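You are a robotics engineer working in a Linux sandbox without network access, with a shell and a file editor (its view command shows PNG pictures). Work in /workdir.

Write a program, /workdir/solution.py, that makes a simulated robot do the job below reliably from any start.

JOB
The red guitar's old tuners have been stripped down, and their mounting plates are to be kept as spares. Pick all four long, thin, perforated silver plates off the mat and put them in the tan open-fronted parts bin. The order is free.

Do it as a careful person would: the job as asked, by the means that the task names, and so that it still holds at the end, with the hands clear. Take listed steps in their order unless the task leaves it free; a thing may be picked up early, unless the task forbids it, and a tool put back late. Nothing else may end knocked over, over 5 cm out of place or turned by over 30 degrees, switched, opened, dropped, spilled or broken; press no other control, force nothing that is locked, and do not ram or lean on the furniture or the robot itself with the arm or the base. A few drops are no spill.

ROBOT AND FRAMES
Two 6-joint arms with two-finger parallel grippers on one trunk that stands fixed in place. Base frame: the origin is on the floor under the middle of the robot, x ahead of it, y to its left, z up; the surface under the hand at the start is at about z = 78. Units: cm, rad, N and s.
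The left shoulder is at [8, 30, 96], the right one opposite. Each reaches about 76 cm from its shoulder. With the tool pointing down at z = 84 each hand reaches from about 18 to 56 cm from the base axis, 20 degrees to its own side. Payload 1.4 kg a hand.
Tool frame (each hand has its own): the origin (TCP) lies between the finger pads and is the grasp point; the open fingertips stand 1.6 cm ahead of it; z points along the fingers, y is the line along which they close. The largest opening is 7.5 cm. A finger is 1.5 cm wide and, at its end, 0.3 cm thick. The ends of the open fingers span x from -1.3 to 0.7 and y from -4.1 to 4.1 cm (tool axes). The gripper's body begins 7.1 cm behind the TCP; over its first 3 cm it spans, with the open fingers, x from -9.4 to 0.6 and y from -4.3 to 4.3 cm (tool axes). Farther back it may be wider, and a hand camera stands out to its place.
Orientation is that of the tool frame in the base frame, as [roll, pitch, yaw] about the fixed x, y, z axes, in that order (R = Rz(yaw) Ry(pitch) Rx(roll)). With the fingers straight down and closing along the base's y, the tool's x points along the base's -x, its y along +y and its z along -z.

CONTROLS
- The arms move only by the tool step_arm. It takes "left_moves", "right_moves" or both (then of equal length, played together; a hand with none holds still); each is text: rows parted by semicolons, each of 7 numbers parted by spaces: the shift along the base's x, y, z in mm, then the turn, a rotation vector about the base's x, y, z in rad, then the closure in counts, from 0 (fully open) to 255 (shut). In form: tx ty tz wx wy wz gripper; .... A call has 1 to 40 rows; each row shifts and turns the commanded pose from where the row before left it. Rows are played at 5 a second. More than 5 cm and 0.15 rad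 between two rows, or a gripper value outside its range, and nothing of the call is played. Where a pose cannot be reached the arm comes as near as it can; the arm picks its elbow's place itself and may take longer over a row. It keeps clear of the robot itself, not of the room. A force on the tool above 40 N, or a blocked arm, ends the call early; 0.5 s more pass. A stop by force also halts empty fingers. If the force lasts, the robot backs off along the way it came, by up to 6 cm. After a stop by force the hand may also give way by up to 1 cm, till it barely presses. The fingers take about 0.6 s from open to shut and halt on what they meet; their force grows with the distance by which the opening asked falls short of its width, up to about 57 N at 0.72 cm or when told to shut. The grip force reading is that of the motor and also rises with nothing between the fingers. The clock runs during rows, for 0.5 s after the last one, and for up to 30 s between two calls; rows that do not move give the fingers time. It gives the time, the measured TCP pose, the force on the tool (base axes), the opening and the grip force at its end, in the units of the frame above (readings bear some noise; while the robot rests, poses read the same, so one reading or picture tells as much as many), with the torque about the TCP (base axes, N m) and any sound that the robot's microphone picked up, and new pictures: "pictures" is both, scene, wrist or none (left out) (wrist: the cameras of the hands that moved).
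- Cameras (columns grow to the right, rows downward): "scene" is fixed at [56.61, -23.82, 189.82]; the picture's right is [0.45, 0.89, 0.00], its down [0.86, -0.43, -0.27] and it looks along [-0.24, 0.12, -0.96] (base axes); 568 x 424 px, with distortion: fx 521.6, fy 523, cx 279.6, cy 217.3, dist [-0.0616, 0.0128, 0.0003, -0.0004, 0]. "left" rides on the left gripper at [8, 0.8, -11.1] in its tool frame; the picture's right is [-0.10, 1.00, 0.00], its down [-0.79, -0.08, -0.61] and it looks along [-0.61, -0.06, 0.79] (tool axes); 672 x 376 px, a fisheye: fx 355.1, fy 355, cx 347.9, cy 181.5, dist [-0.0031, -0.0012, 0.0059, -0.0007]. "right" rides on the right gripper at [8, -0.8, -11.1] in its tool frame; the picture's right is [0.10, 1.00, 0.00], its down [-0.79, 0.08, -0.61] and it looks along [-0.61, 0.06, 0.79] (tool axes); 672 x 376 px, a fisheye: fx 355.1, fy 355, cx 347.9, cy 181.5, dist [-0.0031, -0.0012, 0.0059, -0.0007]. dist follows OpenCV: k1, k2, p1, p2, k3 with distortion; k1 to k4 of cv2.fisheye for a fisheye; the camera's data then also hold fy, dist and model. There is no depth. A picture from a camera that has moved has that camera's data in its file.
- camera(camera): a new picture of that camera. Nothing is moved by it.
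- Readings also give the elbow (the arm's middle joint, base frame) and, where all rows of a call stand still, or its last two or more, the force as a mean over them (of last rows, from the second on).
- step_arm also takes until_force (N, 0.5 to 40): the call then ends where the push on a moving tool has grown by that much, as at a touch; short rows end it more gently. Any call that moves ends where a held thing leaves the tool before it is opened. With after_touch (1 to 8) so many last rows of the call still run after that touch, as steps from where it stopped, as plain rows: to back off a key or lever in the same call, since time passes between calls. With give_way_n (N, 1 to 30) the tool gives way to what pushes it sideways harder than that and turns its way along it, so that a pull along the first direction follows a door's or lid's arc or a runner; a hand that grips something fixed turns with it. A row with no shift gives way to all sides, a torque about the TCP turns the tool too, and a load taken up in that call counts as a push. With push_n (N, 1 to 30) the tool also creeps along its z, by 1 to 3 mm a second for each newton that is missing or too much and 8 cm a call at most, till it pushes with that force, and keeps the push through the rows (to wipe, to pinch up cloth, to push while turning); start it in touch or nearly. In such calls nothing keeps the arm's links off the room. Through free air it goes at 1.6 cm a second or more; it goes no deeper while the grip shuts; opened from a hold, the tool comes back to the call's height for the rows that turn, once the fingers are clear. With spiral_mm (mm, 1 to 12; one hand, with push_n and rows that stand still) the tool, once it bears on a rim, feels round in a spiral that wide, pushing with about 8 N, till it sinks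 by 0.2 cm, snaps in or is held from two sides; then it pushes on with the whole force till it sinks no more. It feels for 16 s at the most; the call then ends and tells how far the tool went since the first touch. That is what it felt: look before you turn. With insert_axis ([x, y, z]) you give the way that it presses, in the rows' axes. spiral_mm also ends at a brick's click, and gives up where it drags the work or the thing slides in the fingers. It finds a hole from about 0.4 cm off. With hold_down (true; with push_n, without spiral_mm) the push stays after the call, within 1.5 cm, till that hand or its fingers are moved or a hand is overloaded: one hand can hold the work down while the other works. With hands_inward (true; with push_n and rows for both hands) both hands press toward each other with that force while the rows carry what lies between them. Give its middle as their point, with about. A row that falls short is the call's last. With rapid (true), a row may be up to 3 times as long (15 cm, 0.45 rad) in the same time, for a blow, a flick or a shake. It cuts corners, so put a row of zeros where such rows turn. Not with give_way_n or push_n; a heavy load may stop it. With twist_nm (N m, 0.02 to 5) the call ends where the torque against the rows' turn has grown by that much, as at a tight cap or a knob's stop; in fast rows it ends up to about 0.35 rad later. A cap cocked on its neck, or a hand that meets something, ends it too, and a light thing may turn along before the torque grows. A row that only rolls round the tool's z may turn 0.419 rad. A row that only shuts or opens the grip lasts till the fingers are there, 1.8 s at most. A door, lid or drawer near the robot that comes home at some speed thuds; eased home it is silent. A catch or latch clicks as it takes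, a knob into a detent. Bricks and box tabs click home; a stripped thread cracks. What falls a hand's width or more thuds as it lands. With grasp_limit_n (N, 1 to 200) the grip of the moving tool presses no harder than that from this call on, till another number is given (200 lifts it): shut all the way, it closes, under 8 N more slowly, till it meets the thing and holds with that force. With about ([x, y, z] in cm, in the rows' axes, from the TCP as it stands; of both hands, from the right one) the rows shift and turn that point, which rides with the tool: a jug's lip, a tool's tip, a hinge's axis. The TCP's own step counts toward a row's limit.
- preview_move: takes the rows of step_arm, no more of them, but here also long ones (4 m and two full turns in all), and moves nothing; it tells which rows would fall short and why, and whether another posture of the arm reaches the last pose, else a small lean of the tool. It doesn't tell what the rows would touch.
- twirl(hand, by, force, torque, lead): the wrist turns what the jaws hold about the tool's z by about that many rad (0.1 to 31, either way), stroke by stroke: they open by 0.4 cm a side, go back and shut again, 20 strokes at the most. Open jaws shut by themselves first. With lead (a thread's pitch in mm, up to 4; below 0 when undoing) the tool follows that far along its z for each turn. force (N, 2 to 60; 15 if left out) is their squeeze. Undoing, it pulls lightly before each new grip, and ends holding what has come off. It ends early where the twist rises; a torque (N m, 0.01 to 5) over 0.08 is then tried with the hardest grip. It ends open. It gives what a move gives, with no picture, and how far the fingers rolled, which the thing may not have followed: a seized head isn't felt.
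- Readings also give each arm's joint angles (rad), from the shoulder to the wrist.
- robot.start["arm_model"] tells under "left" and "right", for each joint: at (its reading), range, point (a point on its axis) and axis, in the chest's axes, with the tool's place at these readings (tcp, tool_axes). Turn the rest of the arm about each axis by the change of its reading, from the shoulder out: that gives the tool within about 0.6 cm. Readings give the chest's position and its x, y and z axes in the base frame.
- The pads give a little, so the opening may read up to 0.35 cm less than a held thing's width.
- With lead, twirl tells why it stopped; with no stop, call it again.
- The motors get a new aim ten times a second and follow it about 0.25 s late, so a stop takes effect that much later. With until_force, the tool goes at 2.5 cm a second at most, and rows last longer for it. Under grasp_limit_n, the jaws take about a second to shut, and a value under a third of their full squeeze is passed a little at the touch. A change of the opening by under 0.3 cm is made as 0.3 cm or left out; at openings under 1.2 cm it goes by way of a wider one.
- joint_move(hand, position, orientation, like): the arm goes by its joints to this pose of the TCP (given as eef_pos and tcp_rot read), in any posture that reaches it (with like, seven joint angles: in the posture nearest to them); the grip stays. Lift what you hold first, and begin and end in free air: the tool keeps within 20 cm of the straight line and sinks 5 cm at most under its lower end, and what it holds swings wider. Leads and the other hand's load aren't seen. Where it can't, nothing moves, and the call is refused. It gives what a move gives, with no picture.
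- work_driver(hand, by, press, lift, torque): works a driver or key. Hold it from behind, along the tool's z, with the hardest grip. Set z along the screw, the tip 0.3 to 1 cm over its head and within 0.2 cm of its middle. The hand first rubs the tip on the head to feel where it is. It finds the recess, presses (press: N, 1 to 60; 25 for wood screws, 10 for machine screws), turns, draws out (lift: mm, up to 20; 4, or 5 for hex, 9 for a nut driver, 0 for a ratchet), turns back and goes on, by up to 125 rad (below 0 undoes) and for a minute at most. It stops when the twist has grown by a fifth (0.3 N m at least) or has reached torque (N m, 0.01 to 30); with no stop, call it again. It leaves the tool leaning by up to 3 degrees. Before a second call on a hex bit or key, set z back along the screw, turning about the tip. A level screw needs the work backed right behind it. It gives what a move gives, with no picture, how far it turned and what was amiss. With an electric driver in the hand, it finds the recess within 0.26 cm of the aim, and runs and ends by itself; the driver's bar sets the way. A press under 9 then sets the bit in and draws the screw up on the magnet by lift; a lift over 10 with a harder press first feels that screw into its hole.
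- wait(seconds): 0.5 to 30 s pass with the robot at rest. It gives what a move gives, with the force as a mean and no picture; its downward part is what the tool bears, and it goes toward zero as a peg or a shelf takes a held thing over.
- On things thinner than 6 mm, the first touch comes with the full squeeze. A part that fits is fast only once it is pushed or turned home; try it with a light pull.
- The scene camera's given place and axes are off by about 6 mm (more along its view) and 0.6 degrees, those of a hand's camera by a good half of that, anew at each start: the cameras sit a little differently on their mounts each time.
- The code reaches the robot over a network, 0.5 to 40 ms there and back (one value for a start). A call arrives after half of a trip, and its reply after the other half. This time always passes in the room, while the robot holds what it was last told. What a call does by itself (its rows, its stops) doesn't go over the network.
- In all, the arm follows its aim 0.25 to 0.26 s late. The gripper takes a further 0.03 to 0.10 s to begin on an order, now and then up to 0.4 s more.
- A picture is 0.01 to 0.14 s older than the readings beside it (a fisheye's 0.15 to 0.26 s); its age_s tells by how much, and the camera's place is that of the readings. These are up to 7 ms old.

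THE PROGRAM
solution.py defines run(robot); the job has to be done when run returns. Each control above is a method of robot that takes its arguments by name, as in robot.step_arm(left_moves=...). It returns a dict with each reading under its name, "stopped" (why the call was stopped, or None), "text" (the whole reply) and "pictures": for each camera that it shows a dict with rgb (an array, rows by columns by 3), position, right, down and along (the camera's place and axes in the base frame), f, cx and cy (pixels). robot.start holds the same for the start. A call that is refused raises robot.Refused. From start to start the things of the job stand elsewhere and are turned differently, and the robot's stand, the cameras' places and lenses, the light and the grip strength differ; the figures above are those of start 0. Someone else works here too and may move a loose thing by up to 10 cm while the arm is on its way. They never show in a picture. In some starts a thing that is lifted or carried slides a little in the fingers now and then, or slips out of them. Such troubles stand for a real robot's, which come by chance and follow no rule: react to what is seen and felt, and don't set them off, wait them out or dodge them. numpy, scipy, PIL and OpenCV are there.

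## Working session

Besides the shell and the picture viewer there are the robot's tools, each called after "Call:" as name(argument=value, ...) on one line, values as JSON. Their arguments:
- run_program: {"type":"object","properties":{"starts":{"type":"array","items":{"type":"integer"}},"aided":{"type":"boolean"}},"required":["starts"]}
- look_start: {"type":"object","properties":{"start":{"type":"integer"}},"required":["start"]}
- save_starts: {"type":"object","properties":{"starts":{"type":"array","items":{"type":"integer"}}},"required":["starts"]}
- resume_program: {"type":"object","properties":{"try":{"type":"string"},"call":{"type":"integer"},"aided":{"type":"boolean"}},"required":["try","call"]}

Start 0 reads:
t: 0.0
left_eef_pos: [39.88, 30.03, 88.48]
left_tcp_rot: [-3.135, 0.007, 3.142]
left_ft_force: [-0.2, 0.5, -0.1]
left_ft_torque: [-0.03, -0.04, 0.02]
left_gripper_width: 7.49
left_finger_force: 0.1
left_joint angles: [-0.005, 0.468, 0.0, 1.627, 1.04, 1.564, -0.005]
left_elbow: [19.91, 30.1, 119.58]
right_eef_pos: [18.71, -62.46, 88.18]
right_tcp_rot: [3.134, -0.012, 3.14]
right_ft_force: [-0.5, -0.1, 0.9]
right_ft_torque: [-0.02, 0.0, -0.01]
right_gripper_width: 7.49
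right_finger_force: 0.0
right_joint angles: [-1.082, 0.431, 0.0, 1.696, 1.026, 1.58, -1.08]
right_elbow: [12.09, -41.5, 119.99]
chest position: [0.01, -0.0, 96.0]
chest axes: [[1.0, 0.0, 0.0], [0.0, 1.0, 0.0], [0.0, 0.0, 1.0]]
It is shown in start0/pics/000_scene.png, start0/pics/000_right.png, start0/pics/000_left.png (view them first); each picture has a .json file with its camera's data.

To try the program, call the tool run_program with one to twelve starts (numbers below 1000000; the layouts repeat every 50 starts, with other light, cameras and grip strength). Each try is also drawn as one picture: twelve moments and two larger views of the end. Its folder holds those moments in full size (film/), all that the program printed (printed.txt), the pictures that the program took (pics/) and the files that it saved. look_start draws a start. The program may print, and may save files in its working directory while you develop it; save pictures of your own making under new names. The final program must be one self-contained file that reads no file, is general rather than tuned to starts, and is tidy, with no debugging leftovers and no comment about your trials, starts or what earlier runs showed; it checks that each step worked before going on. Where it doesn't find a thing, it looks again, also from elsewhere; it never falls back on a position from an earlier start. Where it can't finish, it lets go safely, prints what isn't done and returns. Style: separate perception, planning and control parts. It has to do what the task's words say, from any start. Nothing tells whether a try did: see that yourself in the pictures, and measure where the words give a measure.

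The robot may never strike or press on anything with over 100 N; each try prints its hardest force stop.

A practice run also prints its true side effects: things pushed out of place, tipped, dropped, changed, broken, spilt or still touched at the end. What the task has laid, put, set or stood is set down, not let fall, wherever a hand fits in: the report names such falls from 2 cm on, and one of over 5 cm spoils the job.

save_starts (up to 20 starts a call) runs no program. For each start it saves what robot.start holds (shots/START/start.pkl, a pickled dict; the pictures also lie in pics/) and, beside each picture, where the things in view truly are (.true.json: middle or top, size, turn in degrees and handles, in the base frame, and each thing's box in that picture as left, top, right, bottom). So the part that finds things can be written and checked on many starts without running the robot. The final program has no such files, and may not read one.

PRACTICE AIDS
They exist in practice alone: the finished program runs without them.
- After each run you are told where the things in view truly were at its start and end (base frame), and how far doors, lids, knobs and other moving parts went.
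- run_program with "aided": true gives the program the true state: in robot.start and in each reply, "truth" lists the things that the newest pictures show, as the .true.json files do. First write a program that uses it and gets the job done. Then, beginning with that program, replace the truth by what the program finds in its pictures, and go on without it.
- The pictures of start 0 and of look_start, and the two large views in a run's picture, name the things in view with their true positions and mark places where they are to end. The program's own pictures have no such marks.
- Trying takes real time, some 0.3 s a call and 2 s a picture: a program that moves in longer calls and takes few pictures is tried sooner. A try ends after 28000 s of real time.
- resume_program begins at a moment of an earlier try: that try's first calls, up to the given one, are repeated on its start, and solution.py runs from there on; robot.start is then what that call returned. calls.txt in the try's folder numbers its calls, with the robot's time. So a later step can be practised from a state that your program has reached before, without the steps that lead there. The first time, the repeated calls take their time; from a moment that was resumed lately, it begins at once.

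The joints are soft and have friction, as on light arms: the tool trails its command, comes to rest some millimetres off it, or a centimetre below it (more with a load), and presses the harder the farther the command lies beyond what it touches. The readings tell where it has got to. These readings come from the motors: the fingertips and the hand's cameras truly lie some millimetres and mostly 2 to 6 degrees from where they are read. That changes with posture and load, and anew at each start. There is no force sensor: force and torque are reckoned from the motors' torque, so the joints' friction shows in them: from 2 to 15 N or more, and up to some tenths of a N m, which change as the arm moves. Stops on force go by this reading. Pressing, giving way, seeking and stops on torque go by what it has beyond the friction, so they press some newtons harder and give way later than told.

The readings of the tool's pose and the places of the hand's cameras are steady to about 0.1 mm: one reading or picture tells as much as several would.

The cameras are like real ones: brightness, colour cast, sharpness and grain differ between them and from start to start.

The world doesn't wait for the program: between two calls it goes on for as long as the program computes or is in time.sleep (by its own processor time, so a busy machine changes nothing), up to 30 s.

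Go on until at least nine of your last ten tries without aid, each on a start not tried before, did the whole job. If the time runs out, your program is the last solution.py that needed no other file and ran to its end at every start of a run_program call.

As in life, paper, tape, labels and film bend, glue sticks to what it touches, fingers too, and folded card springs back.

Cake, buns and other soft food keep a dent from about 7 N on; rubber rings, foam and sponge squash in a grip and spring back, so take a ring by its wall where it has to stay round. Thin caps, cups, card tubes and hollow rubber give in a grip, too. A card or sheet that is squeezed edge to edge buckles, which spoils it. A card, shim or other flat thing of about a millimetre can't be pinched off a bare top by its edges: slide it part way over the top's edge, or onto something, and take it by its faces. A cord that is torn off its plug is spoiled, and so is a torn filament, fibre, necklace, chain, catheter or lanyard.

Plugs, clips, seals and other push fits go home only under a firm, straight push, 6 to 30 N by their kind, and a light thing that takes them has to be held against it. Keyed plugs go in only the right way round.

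```bash
cd /workdir; ls -laR . | head -50; for f in start0/pics/*.json; do echo $f; cat $f; echo; done; nproc; free -g; python3 -c "import cv2, numpy, scipy; print(cv2.__version__, numpy.__version__, scipy.__version__)"; pip list 2>/dev/null | head -80
```

```text
.:
total 16
drwxr-xr-x  4 agent agent 4096 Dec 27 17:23 .
drwxr-xr-x 22 root  root  4096 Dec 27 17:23 ..
drwxr-xr-x  2 agent agent 4096 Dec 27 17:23 pics
drwxr-xr-x  3 agent agent 4096 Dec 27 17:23 start0

./pics:
total 8
drwxr-xr-x 2 agent agent 4096 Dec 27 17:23 .
drwxr-xr-x 4 agent agent 4096 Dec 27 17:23 ..

./start0:
total 12
drwxr-xr-x 3 agent agent 4096 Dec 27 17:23 .
drwxr-xr-x 4 agent agent 4096 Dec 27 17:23 ..
drwxr-xr-x 2 agent agent 4096 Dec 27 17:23 pics

./start0/pics:
total 976
drwxr-xr-x 2 agent agent   4096 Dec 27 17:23 .
drwxr-xr-x 3 agent agent   4096 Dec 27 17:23 ..
-rw-r--r-- 1 agent agent    272 Jan  1  1970 000_left.json
-rw-r--r-- 1 agent agent 307790 Jan  1  1970 000_left.png
-rw-r--r-- 1 agent agent    273 Jan  1  1970 000_right.json
-rw-r--r-- 1 agent agent 322173 Jan  1  1970 000_right.png
-rw-r--r-- 1 agent agent    273 Jan  1  1970 000_scene.json
-rw-r--r-- 1 agent agent 341601 Jan  1  1970 000_scene.png
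start0/pics/000_left.json
{"position": [31.74, 30.85, 99.37], "right": [0.0974, 0.9953, -0.0072], "down": [0.7822, -0.072, 0.6189], "along": [0.6155, -0.066, -0.7854], "f": 355.1, "cx": 347.9, "cy": 181.5, "fy": 355.0, "dist": [-0.0031, -0.0012, 0.0059, -0.0007], "model": "fisheye", "age_s": 0.22}
start0/pics/000_right.json
{"position": [10.94, -63.37, 99.33], "right": [-0.0957, 0.9954, 0.0072], "down": [0.7946, 0.072, 0.6028], "along": [0.5994, 0.0634, -0.7979], "f": 355.1, "cx": 347.9, "cy": 181.5, "fy": 355.0, "dist": [-0.0031, -0.0012, 0.0059, -0.0007], "model": "fisheye", "age_s": 0.191}
start0/pics/000_scene.json
{"position": [56.61, -23.82, 189.82], "right": [0.4513, 0.8923, 0.0], "down": [0.8591, -0.4345, -0.2704], "along": [-0.2413, 0.122, -0.9627], "f": 521.6, "cx": 279.6, "cy": 217.3, "fy": 523.0, "dist": [-0.0616, 0.0128, 0.0003, -0.0004, 0], "model": "radial", "age_s": 0.03}
2
               total        used        free      shared  buff/cache   available
Mem:               3           0           3           0           0           3
Swap:              0           0           0
4.12.0 2.3.5 1.16.1
```

View /workdir/start0/pics/000_scene.png

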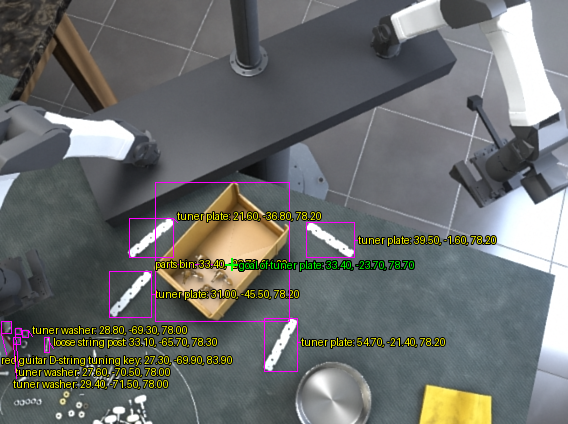

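View /workdir/start0/pics/000_left.png

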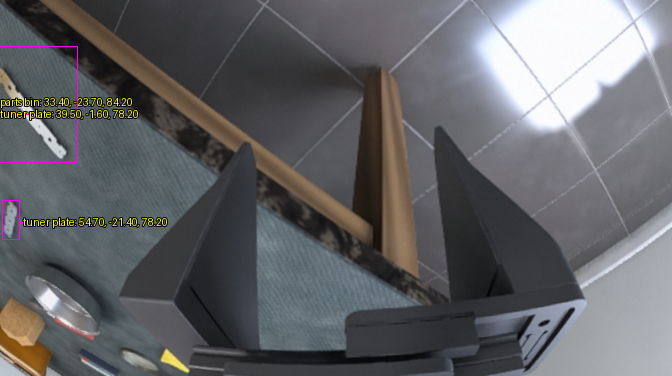

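View /workdir/start0/pics/000_right.png

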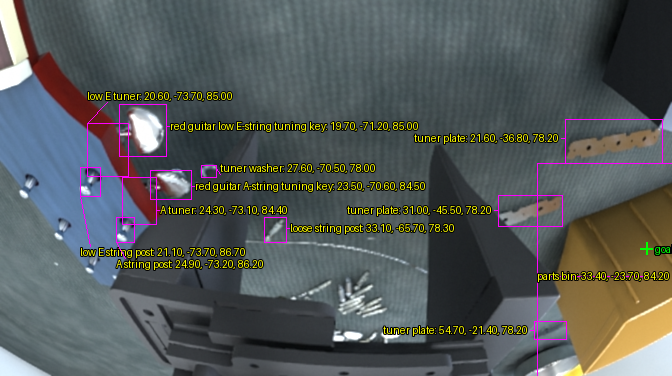

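Call:
save_starts(starts=[0,1,2,3,4,5,6,7,8,9,10,11,12,13,14,15,16,17,18,19])

```text
shots/0: start.pkl, pics/000_scene.true.json, pics/000_right.true.json, pics/000_left.true.json
shots/1: start.pkl, pics/000_scene.true.json, pics/000_right.true.json, pics/000_left.true.json
shots/2: start.pkl, pics/000_scene.true.json, pics/000_right.true.json, pics/000_left.true.json
shots/3: start.pkl, pics/000_scene.true.json, pics/000_right.true.json, pics/000_left.true.json
shots/4: start.pkl, pics/000_scene.true.json, pics/000_right.true.json, pics/000_left.true.json
shots/5: start.pkl, pics/000_scene.true.json, pics/000_right.true.json, pics/000_left.true.json
shots/6: start.pkl, pics/000_scene.true.json, pics/000_right.true.json, pics/000_left.true.json
shots/7: start.pkl, pics/000_scene.true.json, pics/000_right.true.json, pics/000_left.true.json
shots/8: start.pkl, pics/000_scene.true.json, pics/000_right.true.json, pics/000_left.true.json
shots/9: start.pkl, pics/000_scene.true.json, pics/000_right.true.json, pics/000_left.true.json
shots/10: start.pkl, pics/000_scene.true.json, pics/000_right.true.json, pics/000_left.true.json
shots/11: start.pkl, pics/000_scene.true.json, pics/000_right.true.json, pics/000_left.true.json
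shots/12: start.pkl, pics/000_scene.true.json, pics/000_right.true.json, pics/000_left.true.json
shots/13: start.pkl, pics/000_scene.true.json, pics/000_right.true.json, pics/000_left.true.json
shots/14: start.pkl, pics/000_scene.true.json, pics/000_right.true.json, pics/000_left.true.json
shots/15: start.pkl, pics/000_scene.true.json, pics/000_right.true.json, pics/000_left.true.json
shots/16: start.pkl, pics/000_scene.true.json, pics/000_right.true.json, pics/000_left.true.json
shots/17: start.pkl, pics/000_scene.true.json, pics/000_right.true.json, pics/000_left.true.json
shots/18: start.pkl, pics/000_scene.true.json, pics/000_right.true.json, pics/000_left.true.json
shots/19: start.pkl, pics/000_scene.true.json, pics/000_right.true.json, pics/000_left.true.json
```

```bash
cd /workdir; ls -R shots/0; cat shots/0/pics/000_scene.true.json; echo; python3 -c "
import pickle
d=pickle.load(open('shots/0/start.pkl','rb'))
for k,v in d.items():
    if k=='pictures':
        for c,p in v.items(): print(c,{a:(b if a!='rgb' else b.shape) for a,b in p.items()})
    else: print(k,':',v)
"
```

```text
shots/0:
pics
start.pkl

shots/0/pics:
000_left.json
000_left.png
000_left.true.json
000_right.json
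000_right.png
000_right.true.json
000_scene.json
000_scene.png
000_scene.true.json
{"time_s": 0.0, "things": [{"name": "tuner plate", "centre": [31.0, -45.5, 78.2], "size": [11.8, 1.8, 0.4], "yaw": -66.0, "tilt": 0, "foot_top_z": [78.0, 78.4], "box": [109, 271, 151, 317]}, {"name": "parts bin", "centre": [33.4, -23.7, 84.2], "size": [15.0, 23.5, 12.5], "yaw": -157.0, "tilt": 0, "foot_top_z": [78.0, 90.5], "handles": [[29.0, -13.1, 84.5]], "box": [155, 182, 289, 321]}, {"name": "tuner plate", "centre": [21.6, -36.8, 78.2], "size": [11.8, 1.8, 0.4], "yaw": -75.0, "tilt": 0, "foot_top_z": [78.0, 78.4], "box": [129, 218, 173, 257]}, {"name": "tuner plate", "centre": [54.7, -21.4, 78.2], "size": [11.8, 1.8, 0.4], "yaw": -55.0, "tilt": 0, "foot_top_z": [78.0, 78.4], "box": [264, 318, 297, 371]}, {"name": "tuner plate", "centre": [39.5, -1.6, 78.2], "size": [11.8, 1.8, 0.4], "yaw": -151.0, "tilt": 0, "foot_top_z": [78.0, 78.4], "box": [306, 222, 354, 257]}, {"name": "red guitar low E-string tuning key", "centre": [19.7, -71.2, 85.0], "handles": [[19.7, -70.9, 85.0]], "moves": "turns", "axis": [-0.13, 0.99, 0.0], "pivot": [19.9, -72.2, 85.0], "now": 0.0, "shut_open": [0.0, 360.0]}, {"name": "red guitar A-string tuning key", "centre": [23.5, -70.6, 84.5], "handles": [[23.4, -70.4, 84.5]], "moves": "turns", "axis": [-0.13, 0.99, 0.0], "pivot": [23.6, -71.7, 84.5], "now": 0.0, "shut_open": [0.0, 360.0]}, {"name": "red guitar D-string tuning key", "centre": [27.3, -69.9, 83.9], "handles": [[27.2, -69.7, 83.9]], "moves": "turns", "axis": [-0.13, 0.99, 0.0], "pivot": [27.4, -71.0, 83.9], "now": 0.0, "shut_open": [0.0, 360.0], "box": [1, 321, 11, 333]}, {"name": "low E string post", "centre": [21.1, -73.7, 86.7], "moves": "turns", "axis": [0.14, 0.02, 0.99], "pivot": [21.2, -73.7, 86.8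], "now": -0.0, "shut_open": [0.0, 360.0]}, {"name": "low E tuner", "centre": [20.6, -73.7, 85.0], "moves": "turns", "axis": [0.14, 0.02, 0.99], "pivot": [21.2, -73.7, 86.8], "now": -0.0, "shut_open": [-1.0, 1.0]}, {"name": "A string post", "centre": [24.9, -73.2, 86.2], "moves": "turns", "axis": [0.14, 0.02, 0.99], "pivot": [24.9, -73.1, 86.3], "now": -0.0, "shut_open": [0.0, 360.0]}, {"name": "A tuner", "centre": [24.3, -73.1, 84.4], "moves": "turns", "axis": [0.14, 0.02, 0.99], "pivot": [24.9, -73.1, 86.3], "now": -0.0, "shut_open": [-1.0, 1.0]}, {"name": "tuner washer", "centre": [28.8, -69.3, 78.0], "size": [1.5, 1.5, 0.1], "yaw": 151.0, "tilt": 0, "foot_top_z": [78.0, 78.1], "box": [22, 330, 28, 337]}, {"name": "tuner washer", "centre": [27.6, -70.5, 78.0], "size": [1.5, 1.5, 0.1], "yaw": 94.0, "tilt": 0, "foot_top_z": [78.0, 78.1], "box": [15, 328, 21, 334]}, {"name": "tuner washer", "centre": [29.4, -71.5, 78.0], "size": [1.5, 1.5, 0.1], "yaw": -20.0, "tilt": 0, "foot_top_z": [78.0, 78.1], "box": [13, 337, 20, 344]}, {"name": "loose string post", "centre": [33.1, -65.7, 78.3], "size": [3.0, 0.6, 0.6], "yaw": 151.0, "tilt": 0, "foot_top_z": [78.0, 78.6], "box": [44, 337, 49, 352]}]}
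stopped : None
text : t: 0.0
left_eef_pos: [39.88, 30.03, 88.48]
left_tcp_rot: [-3.135, 0.007, 3.142]
left_ft_force: [-0.2, 0.5, -0.1]
left_ft_torque: [-0.03, -0.04, 0.02]
left_gripper_width: 7.49
left_finger_force: 0.1
left_joint angles: [-0.005, 0.468, 0.0, 1.627, 1.04, 1.564, -0.005]
left_elbow: [19.91, 30.1, 119.58]
right_eef_pos: [18.71, -62.46, 88.18]
right_tcp_rot: [3.134, -0.012, 3.14]
right_ft_force: [-0.5, -0.1, 0.9]
right_ft_torque: [-0.02, 0.0, -0.01]
right_gripper_width: 7.49
right_finger_force: 0.0
right_joint angles: [-1.082, 0.431, 0.0, 1.696, 1.026, 1.58, -1.08]
right_elbow: [12.09, -41.5, 119.99]
chest position: [0.01, -0.0, 96.0]
chest axes: [[1.0, 0.0, 0.0], [0.0, 1.0, 0.0], [0.0, 0.0, 1.0]]
t : 0.0
left_eef_pos : [39.88, 30.03, 88.48]
left_tcp_rot : [-3.135, 0.007, 3.142]
left_ft_force : [-0.2, 0.5, -0.1]
left_ft_torque : [-0.03, -0.04, 0.02]
left_gripper_width : 7.49
left_finger_force : 0.1
left_joint angles : [-0.005, 0.468, 0.0, 1.627, 1.04, 1.564, -0.005]
left_elbow : [19.91, 30.1, 119.58]
right_eef_pos : [18.71, -62.46, 88.18]
right_tcp_rot : [3.134, -0.012, 3.14]
right_ft_force : [-0.5, -0.1, 0.9]
right_ft_torque : [-0.02, 0.0, -0.01]
right_gripper_width : 7.49
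right_finger_force : 0.0
right_joint angles : [-1.082, 0.431, 0.0, 1.696, 1.026, 1.58, -1.08]
right_elbow : [12.09, -41.5, 119.99]
chest position : [0.01, -0.0, 96.0]
chest axes : [[1.0, 0.0, 0.0], [0.0, 1.0, 0.0], [0.0, 0.0, 1.0]]
scene {'position': array([ 56.61, -23.82, 189.82]), 'right': array([0.4513, 0.8923, 0.    ]), 'down': array([ 0.8591, -0.4345, -0.2704]), 'along': array([-0.2413,  0.122 , -0.9627]), 'f': 521.6, 'cx': 279.6, 'cy': 217.3, 'fy': 523.0, 'dist': array([-0.0616,  0.0128,  0.0003, -0.0004,  0.    ]), 'model': 'radial', 'age_s': 0.03, 'rgb': (424, 568, 3)}
right {'position': array([ 10.94, -63.37,  99.33]), 'right': array([-0.0957,  0.9954,  0.0072]), 'down': array([0.7946, 0.072 , 0.6028]), 'along': array([ 0.5994,  0.0634, -0.7979]), 'f': 355.1, 'cx': 347.9, 'cy': 181.5, 'fy': 355.0, 'dist': array([-0.0031, -0.0012,  0.0059, -0.0007]), 'model': 'fisheye', 'age_s': 0.191, 'rgb': (376, 672, 3)}
left {'position': array([31.74, 30.85, 99.37]), 'right': array([ 0.0974,  0.9953, -0.0072]), 'down': array([ 0.7822, -0.072 ,  0.6189]), 'along': array([ 0.6155, -0.066 , -0.7854]), 'f': 355.1, 'cx': 347.9, 'cy': 181.5, 'fy': 355.0, 'dist': array([-0.0031, -0.0012,  0.0059, -0.0007]), 'model': 'fisheye', 'age_s': 0.22, 'rgb': (376, 672, 3)}
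arm_model : {'left': {'at': [-0.00471, 0.46688, 0.0, 1.627, 1.04039, 1.56294, -0.00524], 'range': [[-2.58309, 3.01942], [-1.53589, 2.05949], [0.0, 0.0], [0.03491, 3.05433], [-1.53589, 1.53589], [0.03491, 3.10669], [-2.05949, 2.05949]], 'point': [[6.0, 30.0, -4.09], [8.0, 30.01, 0.0], [8.0, 30.01, 0.0], [19.88, 30.06, 23.57], [44.1, 30.18, 16.53], [48.11, 30.2, 9.16], [44.18, 30.15, 5.6]], 'axis': [[0.0, 0.0, -1.0], [-0.0047, 1.0, 0.0], [0.0, 0.0, 0.0], [-0.0047, 1.0, 0.0], [-0.0047, 1.0, 0.0], [1.0, 0.0047, 0.0071], [-0.0071, 0.0078, 0.9999]], 'slides': [False, False, False, False, False, False, False], 'tcp': [39.88, 30.05, -7.53], 'tool_axes': [[-1.0, 0.0006, -0.0071], [0.0006, 1.0, -0.0078], [0.0071, -0.0078, -0.9999]]}, 'right': {'at': [-1.08193, 0.4304, 0.0, 1.69629, 1.02643, 1.57917, -1.07949], 'range': [[-2.58309, 3.01942], [-1.53589, 2.05949], [0.0, 0.0], [0.03491, 3.05433], [-1.53589, 1.53589], [0.03491, 3.10669], [-2.05949, 2.05949]], 'point': [[6.0, -30.0, -4.09], [6.94, -31.76, 0.0], [6.94, -31.76, 0.0], [12.11, -41.49, 23.99], [23.37, -62.66, 16.16], [25.18, -66.07, 8.72], [23.29, -62.56, 5.23]], 'axis': [[0.0, 0.0, 1.0], [0.8829, 0.4696, 0.0], [0.0, 0.0, 0.0], [0.8829, 0.4696, 0.0], [0.8829, 0.4696, 0.0], [-0.4695, 0.8828, 0.0115], [-0.0128, 0.0063, -0.9999]], 'slides': [False, False, False, False, False, False, False], 'tcp': [18.72, -62.47, -7.81], 'tool_axes': [[-0.9999, 0.0024, 0.0128], [0.0025, 1.0, 0.0062], [-0.0128, 0.0063, -0.9999]]}}
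```

```bash
cd /workdir; mkdir -p dev; cat > dev/mont.py <<'E'
import pickle, numpy as np, cv2, json, sys
def load(s): return pickle.load(open(f'/workdir/shots/{s}/start.pkl','rb'))
if __name__=='__main__':
    cam=sys.argv[1]; out=sys.argv[2]; ss=[int(a) for a in sys.argv[3:]]
    ims=[]
    for s in ss:
        im=load(s)['pictures'][cam]['rgb'][:,:,::-1].copy()
        cv2.putText(im,str(s),(5,25),0,0.9,(0,255,255),2)
        ims.append(im)
    while len(ims)%3: ims.append(ims[0]*0)
    cv2.imwrite(out,np.vstack([np.hstack(ims[i:i+3]) for i in range(0,len(ims),3)]))
E
python3 dev/mont.py scene dev/m0.png 0 1 2 3 4 5 6 7 8; python3 dev/mont.py scene dev/m1.png 9 10 11 12 13 14 15 16 17
python3 - <<'E'
import json,pickle
for s in range(20):
    d=pickle.load(open(f'/workdir/shots/{s}/start.pkl','rb'))
    t=json.load(open(f'/workdir/shots/{s}/pics/000_scene.true.json'))['things']
    print(s,'cam',d['pictures']['scene']['position'],d['pictures']['scene']['along'],'L',d['left_eef_pos'],'R',d['right_eef_pos'],d['chest position'])
    for x in t:
        if x['name'] in('tuner plate','parts bin'): print('    ',x['name'],x['centre'],x['size'],x['yaw'],x['tilt'],x.get('handles'))
E
```

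```text
0 cam [ 56.61 -23.82 189.82] [-0.2413  0.122  -0.9627] L [39.88, 30.03, 88.48] R [18.71, -62.46, 88.18] [0.01, -0.0, 96.0]
     tuner plate [31.0, -45.5, 78.2] [11.8, 1.8, 0.4] -66.0 0 None
     parts bin [33.4, -23.7, 84.2] [15.0, 23.5, 12.5] -157.0 0 [[29.0, -13.1, 84.5]]
     tuner plate [21.6, -36.8, 78.2] [11.8, 1.8, 0.4] -75.0 0 None
     tuner plate [54.7, -21.4, 78.2] [11.8, 1.8, 0.4] -55.0 0 None
     tuner plate [39.5, -1.6, 78.2] [11.8, 1.8, 0.4] -151.0 0 None
1 cam [ 17.5    9.58 183.06] [ 0.1673 -0.1678 -0.9715] L [39.84, 30.33, 88.61] R [39.77, -30.01, 88.45] [0.02, 0.01, 96.0]
     tuner plate [48.3, -24.9, 78.2] [11.8, 1.8, 0.4] 18.0 0 None
     parts bin [44.5, -9.0, 84.2] [15.0, 23.5, 12.5] 76.0 0 [[55.6, -11.8, 84.5]]
     tuner plate [27.4, -20.9, 78.2] [11.8, 1.8, 0.4] -90.0 0 None
     tuner plate [62.7, 6.1, 78.2] [11.8, 1.8, 0.4] 169.0 0 None
     tuner plate [38.2, 9.6, 78.2] [11.8, 1.8, 0.4] 128.0 0 None
2 cam [  8.88 -22.11 217.19] [ 0.2104  0.1706 -0.9626] L [39.83, 29.97, 88.49] R [39.71, -30.25, 88.47] [0.01, -0.01, 96.01]
     tuner plate [62.0, -19.1, 78.2] [11.8, 1.8, 0.4] 176.0 0 None
     parts bin [49.9, -0.5, 84.2] [15.0, 23.5, 12.5] -97.0 0 [[38.5, 0.8, 84.5]]
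     tuner plate [35.4, -16.0, 78.2] [11.8, 1.8, 0.4] -22.0 0 None
     tuner plate [56.1, 16.7, 78.2] [11.8, 1.8, 0.4] -85.0 0 None
     tuner plate [45.6, 30.1, 78.2] [11.8, 1.8, 0.4] -106.0 0 None
3 cam [ 51.87 -22.71 179.71] [-0.1445  0.2722 -0.9513] L [39.45, 29.97, 89.36] R [39.72, -29.98, 88.47] [0.01, 0.0, 95.98]
     tuner plate [61.2, -11.8, 78.2] [11.8, 1.8, 0.4] -13.0 0 None
     parts bin [45.8, 4.1, 84.2] [15.0, 23.5, 12.5] -96.0 0 [[34.4, 5.3, 84.5]]
     tuner plate [46.0, -7.6, 78.2] [11.8, 1.8, 0.4] 177.0 0 None
     tuner plate [50.1, 28.5, 78.2] [11.8, 1.8, 0.4] -146.0 0 None
     tuner plate [38.1, 22.6, 78.2] [11.8, 1.8, 0.4] 113.0 0 None
4 cam [ 28.14   4.2  219.84] [ 0.1341 -0.0302 -0.9905] L [39.64, 30.01, 88.64] R [40.0, -29.98, 88.63] [-0.01, -0.01, 95.98]
     tuner plate [59.8, -12.5, 78.2] [11.8, 1.8, 0.4] -16.0 0 None
     parts bin [51.5, 5.2, 84.2] [15.0, 23.5, 12.5] 97.0 0 [[62.9, 6.6, 84.5]]
     tuner plate [45.7, -9.7, 78.2] [11.8, 1.8, 0.4] 3.0 0 None
     tuner plate [68.1, 22.8, 78.2] [11.8, 1.8, 0.4] -143.0 0 None
     tuner plate [39.6, 32.2, 78.2] [11.8, 1.8, 0.4] 12.0 0 None
5 cam [ 30.78  -0.63 184.23] [-0.0198  0.035  -0.9992] L [39.8, 30.11, 88.58] R [39.67, -30.08, 88.47] [-0.0, 0.0, 96.01]
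     tuner plate [50.6, -18.1, 78.2] [11.8, 1.8, 0.4] 81.0 0 None
     parts bin [44.8, -2.9, 84.2] [15.0, 23.5, 12.5] 89.0 0 [[56.2, -3.1, 84.5]]
     tuner plate [42.6, -17.8, 78.2] [11.8, 1.8, 0.4] -90.0 0 None
     tuner plate [41.6, 29.3, 78.2] [11.8, 1.8, 0.4] -137.0 0 None
     tuner plate [43.1, 14.5, 78.2] [11.8, 1.8, 0.4] 98.0 0 None
6 cam [ 24.6    2.92 184.61] [ 0.0948  0.0024 -0.9955] L [39.78, 30.32, 88.69] R [39.44, -30.31, 88.51] [0.02, 0.0, 96.01]
     tuner plate [49.7, -20.4, 78.2] [11.8, 1.8, 0.4] -44.0 0 None
     parts bin [52.5, 1.6, 84.2] [15.0, 23.5, 12.5] 3.0 0 [[53.1, -9.8, 84.5]]
     tuner plate [33.2, -17.9, 78.2] [11.8, 1.8, 0.4] 55.0 0 None
     tuner plate [49.3, 25.2, 78.2] [11.8, 1.8, 0.4] 147.0 0 None
     tuner plate [31.5, 10.1, 78.2] [11.8, 1.8, 0.4] -69.0 0 None
7 cam [ 21.96 -24.1  179.78] [ 0.0751  0.3208 -0.9442] L [39.77, 29.98, 88.54] R [39.63, -30.34, 88.44] [0.02, 0.0, 95.97]
     tuner plate [48.8, -15.5, 78.2] [11.8, 1.8, 0.4] -9.0 0 None
     parts bin [42.5, 4.7, 84.2] [15.0, 23.5, 12.5] -9.0 0 [[40.7, -6.6, 84.5]]
     tuner plate [29.4, -13.8, 78.2] [11.8, 1.8, 0.4] 148.0 0 None
     tuner plate [45.3, 24.6, 78.2] [11.8, 1.8, 0.4] -162.0 0 None
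     tuner plate [28.2, 25.5, 78.2] [11.8, 1.8, 0.4] -73.0 0 None
8 cam [ 33.73  29.24 179.96] [ 0.0029 -0.3216 -0.9469] L [39.4, 29.75, 89.22] R [39.68, -30.3, 88.42] [0.0, 0.01, 96.01]
     tuner plate [61.6, -12.9, 78.2] [11.8, 1.8, 0.4] -172.0 0 None
     parts bin [44.0, 1.2, 84.2] [15.0, 23.5, 12.5] -82.0 0 [[32.7, -0.5, 84.5]]
     tuner plate [32.7, -12.6, 78.2] [11.8, 1.8, 0.4] 180.0 0 None
     tuner plate [52.7, 21.1, 78.2] [11.8, 1.8, 0.4] 91.0 0 None
     tuner plate [40.0, 17.3, 78.2] [11.8, 1.8, 0.4] -139.0 0 None
9 cam [ 61.54 -19.   184.33] [-0.2425  0.248  -0.9379] L [39.8, 30.02, 88.59] R [39.71, -30.24, 88.44] [0.0, 0.01, 95.99]
     tuner plate [52.4, -7.1, 78.2] [11.8, 1.8, 0.4] 166.0 0 None
     parts bin [51.8, 9.3, 84.2] [15.0, 23.5, 12.5] 103.0 0 [[63.0, 11.8, 84.5]]
     tuner plate [30.1, -8.6, 78.2] [11.8, 1.8, 0.4] 4.0 0 None
     tuner plate [54.7, 38.3, 78.2] [11.8, 1.8, 0.4] 78.0 0 None
     tuner plate [45.9, 25.5, 78.2] [11.8, 1.8, 0.4] 173.0 0 None
10 cam [ 18.34  -1.65 187.01] [ 0.1613  0.0117 -0.9868] L [39.69, 29.95, 88.57] R [39.8, -29.93, 88.46] [-0.0, 0.0, 96.0]
     tuner plate [58.2, -20.2, 78.2] [11.8, 1.8, 0.4] 11.0 0 None
     parts bin [51.0, -6.0, 84.2] [15.0, 23.5, 12.5] -94.0 0 [[39.6, -5.1, 84.5]]
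     tuner plate [32.9, -16.1, 78.2] [11.8, 1.8, 0.4] 101.0 0 None
     tuner plate [47.3, 8.8, 78.2] [11.8, 1.8, 0.4] -165.0 0 None
     tuner plate [30.0, 5.9, 78.2] [11.8, 1.8, 0.4] -146.0 0 None
11 cam [ 47.83   0.39 183.77] [-0.1387  0.0584 -0.9886] L [39.67, 29.83, 88.6] R [39.73, -30.04, 88.43] [-0.01, -0.01, 95.99]
     tuner plate [59.4, -10.4, 78.2] [11.8, 1.8, 0.4] -10.0 0 None
     parts bin [50.6, 7.1, 84.2] [15.0, 23.5, 12.5] 9.0 0 [[52.4, -4.2, 84.5]]
     tuner plate [34.6, -1.4, 78.2] [11.8, 1.8, 0.4] 116.0 0 None
     tuner plate [41.8, 29.3, 78.2] [11.8, 1.8, 0.4] 160.0 0 None
     tuner plate [33.2, 27.2, 78.2] [11.8, 1.8, 0.4] -94.0 0 None
12 cam [ 27.15  -8.36 185.21] [ 0.0832  0.1208 -0.9892] L [39.93, 30.04, 88.59] R [39.83, -30.34, 88.45] [-0.01, 0.0, 96.01]
     tuner plate [56.0, -14.9, 78.2] [11.8, 1.8, 0.4] -84.0 0 None
     parts bin [41.2, 3.9, 84.2] [15.0, 23.5, 12.5] -84.0 0 [[29.8, 2.8, 84.5]]
     tuner plate [45.8, -11.0, 78.2] [11.8, 1.8, 0.4] 8.0 0 None
     tuner plate [39.5, 20.0, 78.2] [11.8, 1.8, 0.4] -129.0 0 None
     tuner plate [41.6, 32.7, 78.2] [11.8, 1.8, 0.4] -100.0 0 None
13 cam [ 23.89  -4.41 180.47] [ 0.1527  0.0392 -0.9875] L [39.69, 29.96, 88.51] R [39.43, -30.02, 88.45] [0.02, -0.01, 95.99]
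     tuner plate [50.6, -18.8, 78.2] [11.8, 1.8, 0.4] -24.0 0 None
     parts bin [42.9, -2.7, 84.2] [15.0, 23.5, 12.5] 94.0 0 [[54.3, -1.9, 84.5]]
     tuner plate [35.9, -20.0, 78.2] [11.8, 1.8, 0.4] 133.0 0 None
     tuner plate [63.7, 7.2, 78.2] [11.8, 1.8, 0.4] -146.0 0 None
     tuner plate [41.1, 14.9, 78.2] [11.8, 1.8, 0.4] 77.0 0 None
14 cam [ 40.8  -18.18 181.56] [-0.1849  0.1861 -0.965 ] L [39.41, 29.98, 88.86] R [39.74, -29.93, 88.43] [0.01, 0.0, 96.0]
     tuner plate [41.5, -20.3, 78.2] [11.8, 1.8, 0.4] -130.0 0 None
     parts bin [43.0, -3.0, 84.2] [15.0, 23.5, 12.5] -90.0 0 [[31.5, -3.0, 84.5]]
     tuner plate [28.8, -19.9, 78.2] [11.8, 1.8, 0.4] -149.0 0 None
     tuner plate [41.7, 28.3, 78.2] [11.8, 1.8, 0.4] -44.0 0 None
     tuner plate [38.6, 11.9, 78.2] [11.8, 1.8, 0.4] 116.0 0 None
15 cam [ 34.69  -8.35 183.11] [ 0.1054  0.1051 -0.9889] L [39.87, 30.13, 88.53] R [39.86, -30.3, 88.42] [-0.01, 0.01, 96.01]
     tuner plate [64.6, -14.9, 78.2] [11.8, 1.8, 0.4] 17.0 0 None
     parts bin [54.8, 4.5, 84.2] [15.0, 23.5, 12.5] 66.0 0 [[65.3, -0.2, 84.5]]
     tuner plate [45.5, -12.8, 78.2] [11.8, 1.8, 0.4] -12.0 0 None
     tuner plate [54.7, 24.3, 78.2] [11.8, 1.8, 0.4] 179.0 0 None
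     tuner plate [56.1, 28.1, 78.2] [11.8, 1.8, 0.4] 0.0 0 None
16 cam [ 33.04  -9.41 185.46] [ 0.0679  0.0981 -0.9929] L [39.76, 29.91, 88.57] R [39.87, -29.96, 88.44] [0.0, 0.0, 96.01]
     tuner plate [65.5, -15.7, 78.2] [11.8, 1.8, 0.4] 26.0 0 None
     parts bin [41.5, -4.6, 84.2] [15.0, 23.5, 12.5] 87.0 0 [[52.9, -5.1, 84.5]]
     tuner plate [48.0, -20.6, 78.2] [11.8, 1.8, 0.4] 17.0 0 None
     tuner plate [62.2, 9.9, 78.2] [11.8, 1.8, 0.4] 176.0 0 None
     tuner plate [38.7, 16.9, 78.2] [11.8, 1.8, 0.4] -88.0 0 None
17 cam [  6.9    2.67 180.56] [ 0.2805 -0.0238 -0.9596] L [39.71, 29.68, 89.32] R [40.04, -29.97, 88.64] [-0.01, -0.01, 95.99]
     tuner plate [42.8, -17.1, 78.2] [11.8, 1.8, 0.4] -125.0 0 None
     parts bin [43.0, -3.0, 84.2] [15.0, 23.5, 12.5] -90.0 0 [[31.5, -3.0, 84.5]]
     tuner plate [30.0, -21.0, 78.2] [11.8, 1.8, 0.4] -138.0 0 None
     tuner plate [48.7, 20.5, 78.2] [11.8, 1.8, 0.4] 75.0 0 None
     tuner plate [35.9, 13.7, 78.2] [11.8, 1.8, 0.4] -64.0 0 None
18 cam [ 11.4   -7.98 183.33] [ 0.2943  0.1634 -0.9416] L [39.75, 30.23, 88.49] R [39.75, -30.13, 88.49] [-0.01, 0.02, 95.99]
     tuner plate [50.6, -9.9, 78.2] [11.8, 1.8, 0.4] -60.0 0 None
     parts bin [48.0, 7.0, 84.2] [15.0, 23.5, 12.5] -90.0 0 [[36.5, 7.0, 84.5]]
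     tuner plate [39.4, -4.1, 78.2] [11.8, 1.8, 0.4] -6.0 0 None
     tuner plate [60.1, 22.9, 78.2] [11.8, 1.8, 0.4] 139.0 0 None
     tuner plate [29.3, 25.1, 78.2] [11.8, 1.8, 0.4] 74.0 0 None
19 cam [  4.19   1.9  178.7 ] [ 0.4146 -0.0074 -0.91  ] L [39.79, 29.96, 88.52] R [39.76, -30.3, 88.42] [0.0, 0.0, 96.02]
     tuner plate [54.4, -8.6, 78.2] [11.8, 1.8, 0.4] 176.0 0 None
     parts bin [48.0, 2.0, 84.2] [15.0, 23.5, 12.5] -90.0 0 [[36.5, 2.0, 84.5]]
     tuner plate [30.7, -9.4, 78.2] [11.8, 1.8, 0.4] -173.0 0 None
     tuner plate [48.8, 14.8, 78.2] [11.8, 1.8, 0.4] 165.0 0 None
     tuner plate [43.5, 29.1, 78.2] [11.8, 1.8, 0.4] -158.0 0 None
```

View /workdir/dev/m0.png

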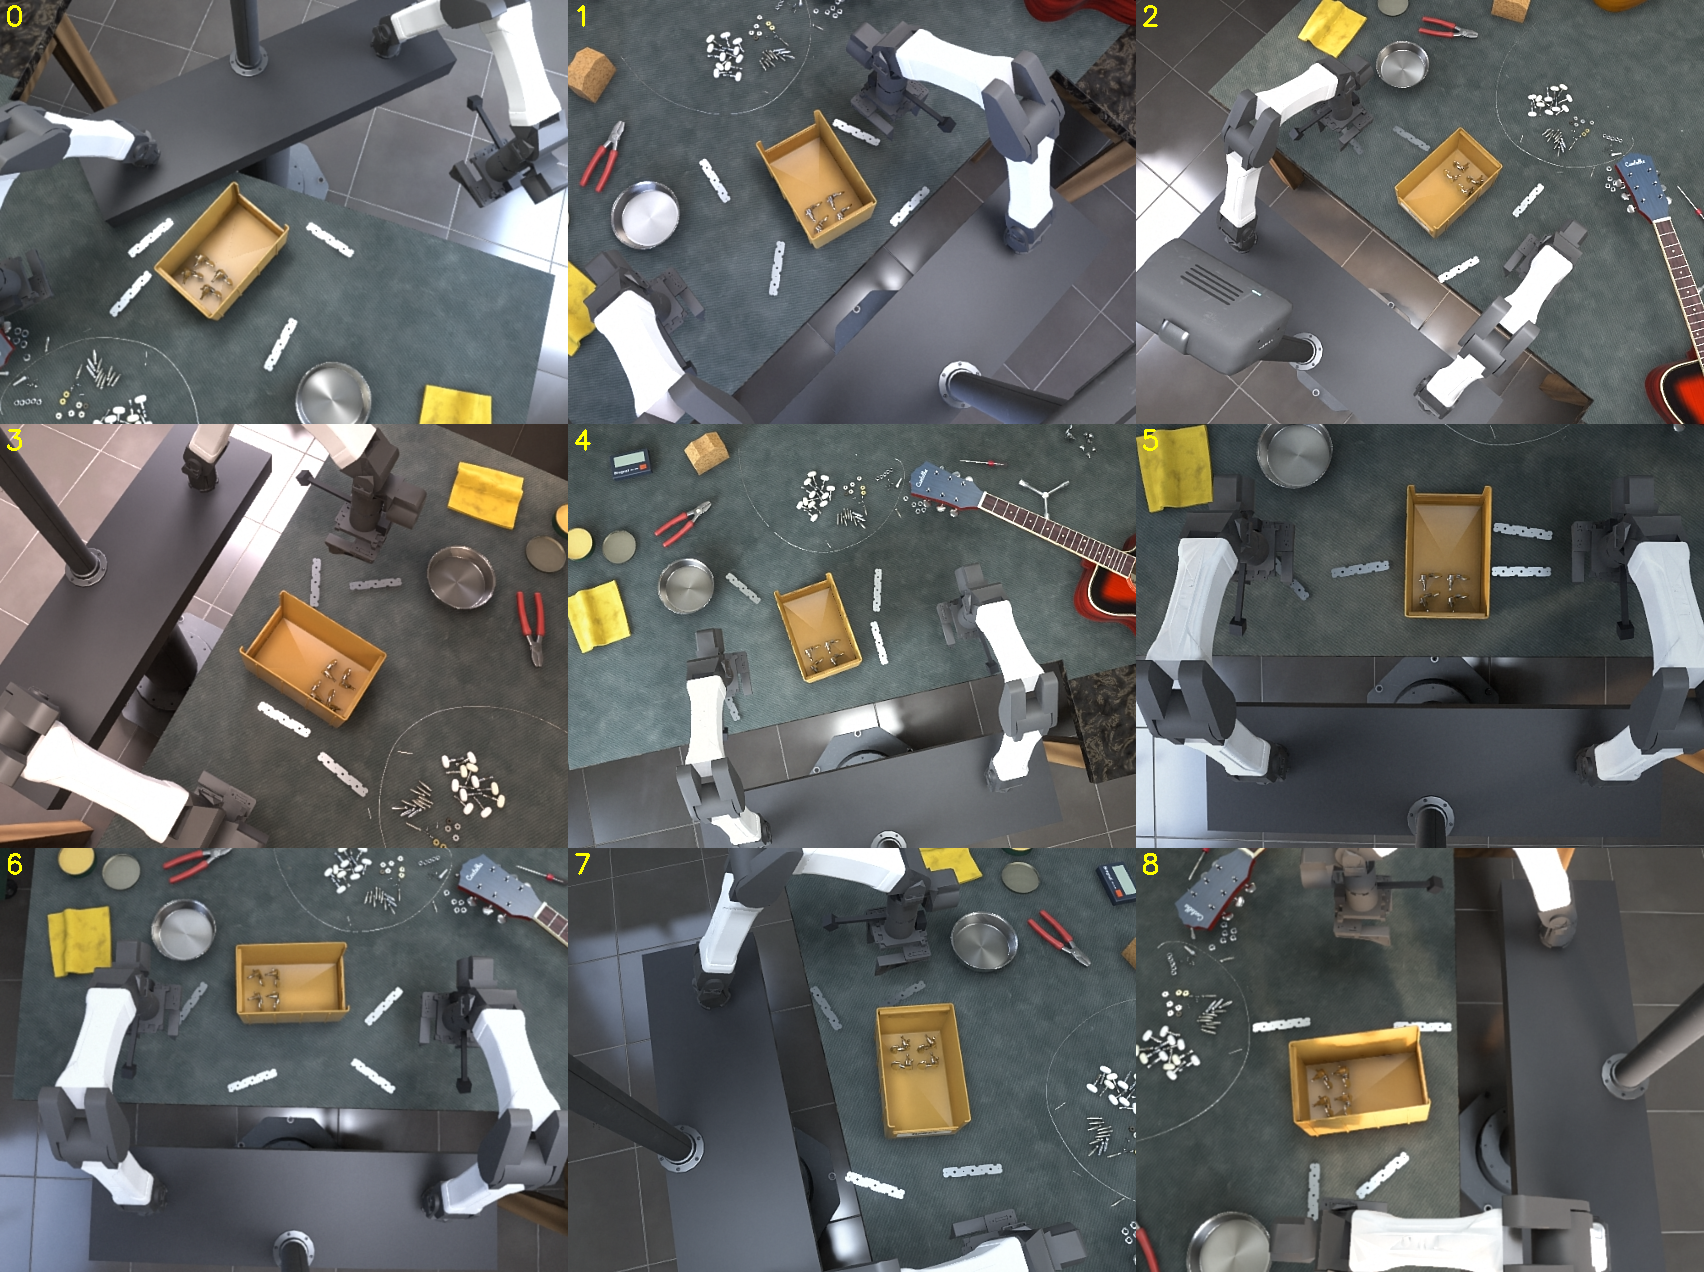

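View /workdir/dev/m1.png

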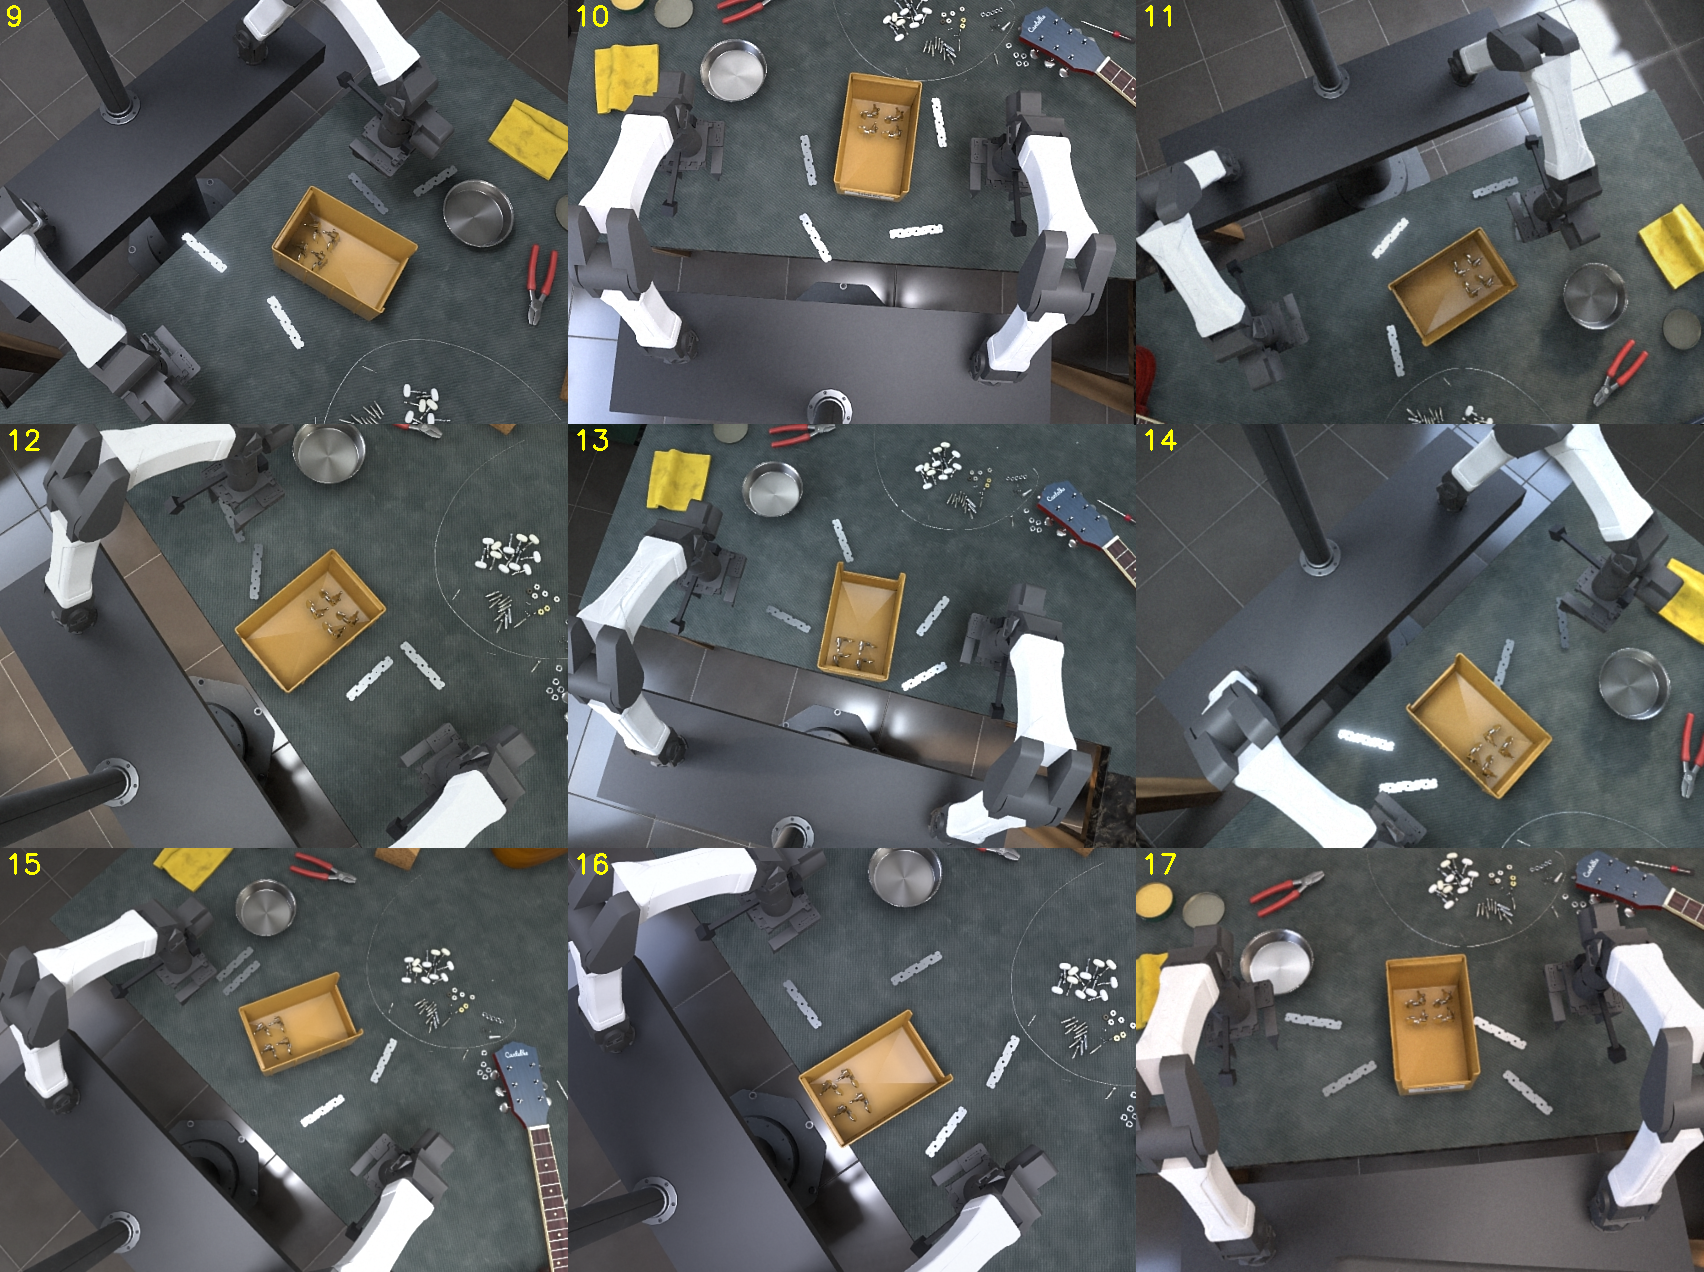

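```bash
cd /workdir; python3 - <<'E'
import sys; sys.path.insert(0,'dev')
from mont import *
ims=[load(s)['pictures'][c]['rgb'][:,:,::-1] for s,c in [(2,'left'),(5,'left'),(12,'left'),(14,'left'),(14,'right'),(16,'right')]]
cv2.imwrite('dev/a.png',np.vstack([np.hstack(ims[i:i+2]) for i in range(0,6,2)]))
cr=[]
for s,(x,y) in [(3,(360,75)),(5,(110,130)),(8,(230,50)),(9,(390,130)),(12,(225,55)),(13,(450,215))]:
    im=load(s)['pictures']['scene']['rgb'][:,:,::-1]
    p=cv2.copyMakeBorder(im,100,100,100,100,0)[y+20:y+180,x+20:x+180]
    p=(255*(p/255.)**0.6).astype(np.uint8)
    cr.append(cv2.resize(p,None,fx=3,fy=3,interpolation=cv2.INTER_CUBIC))
cv2.imwrite('dev/b.png',np.vstack([np.hstack(cr[:3]),np.hstack(cr[3:])]))
E
```

```text
(no output)
```

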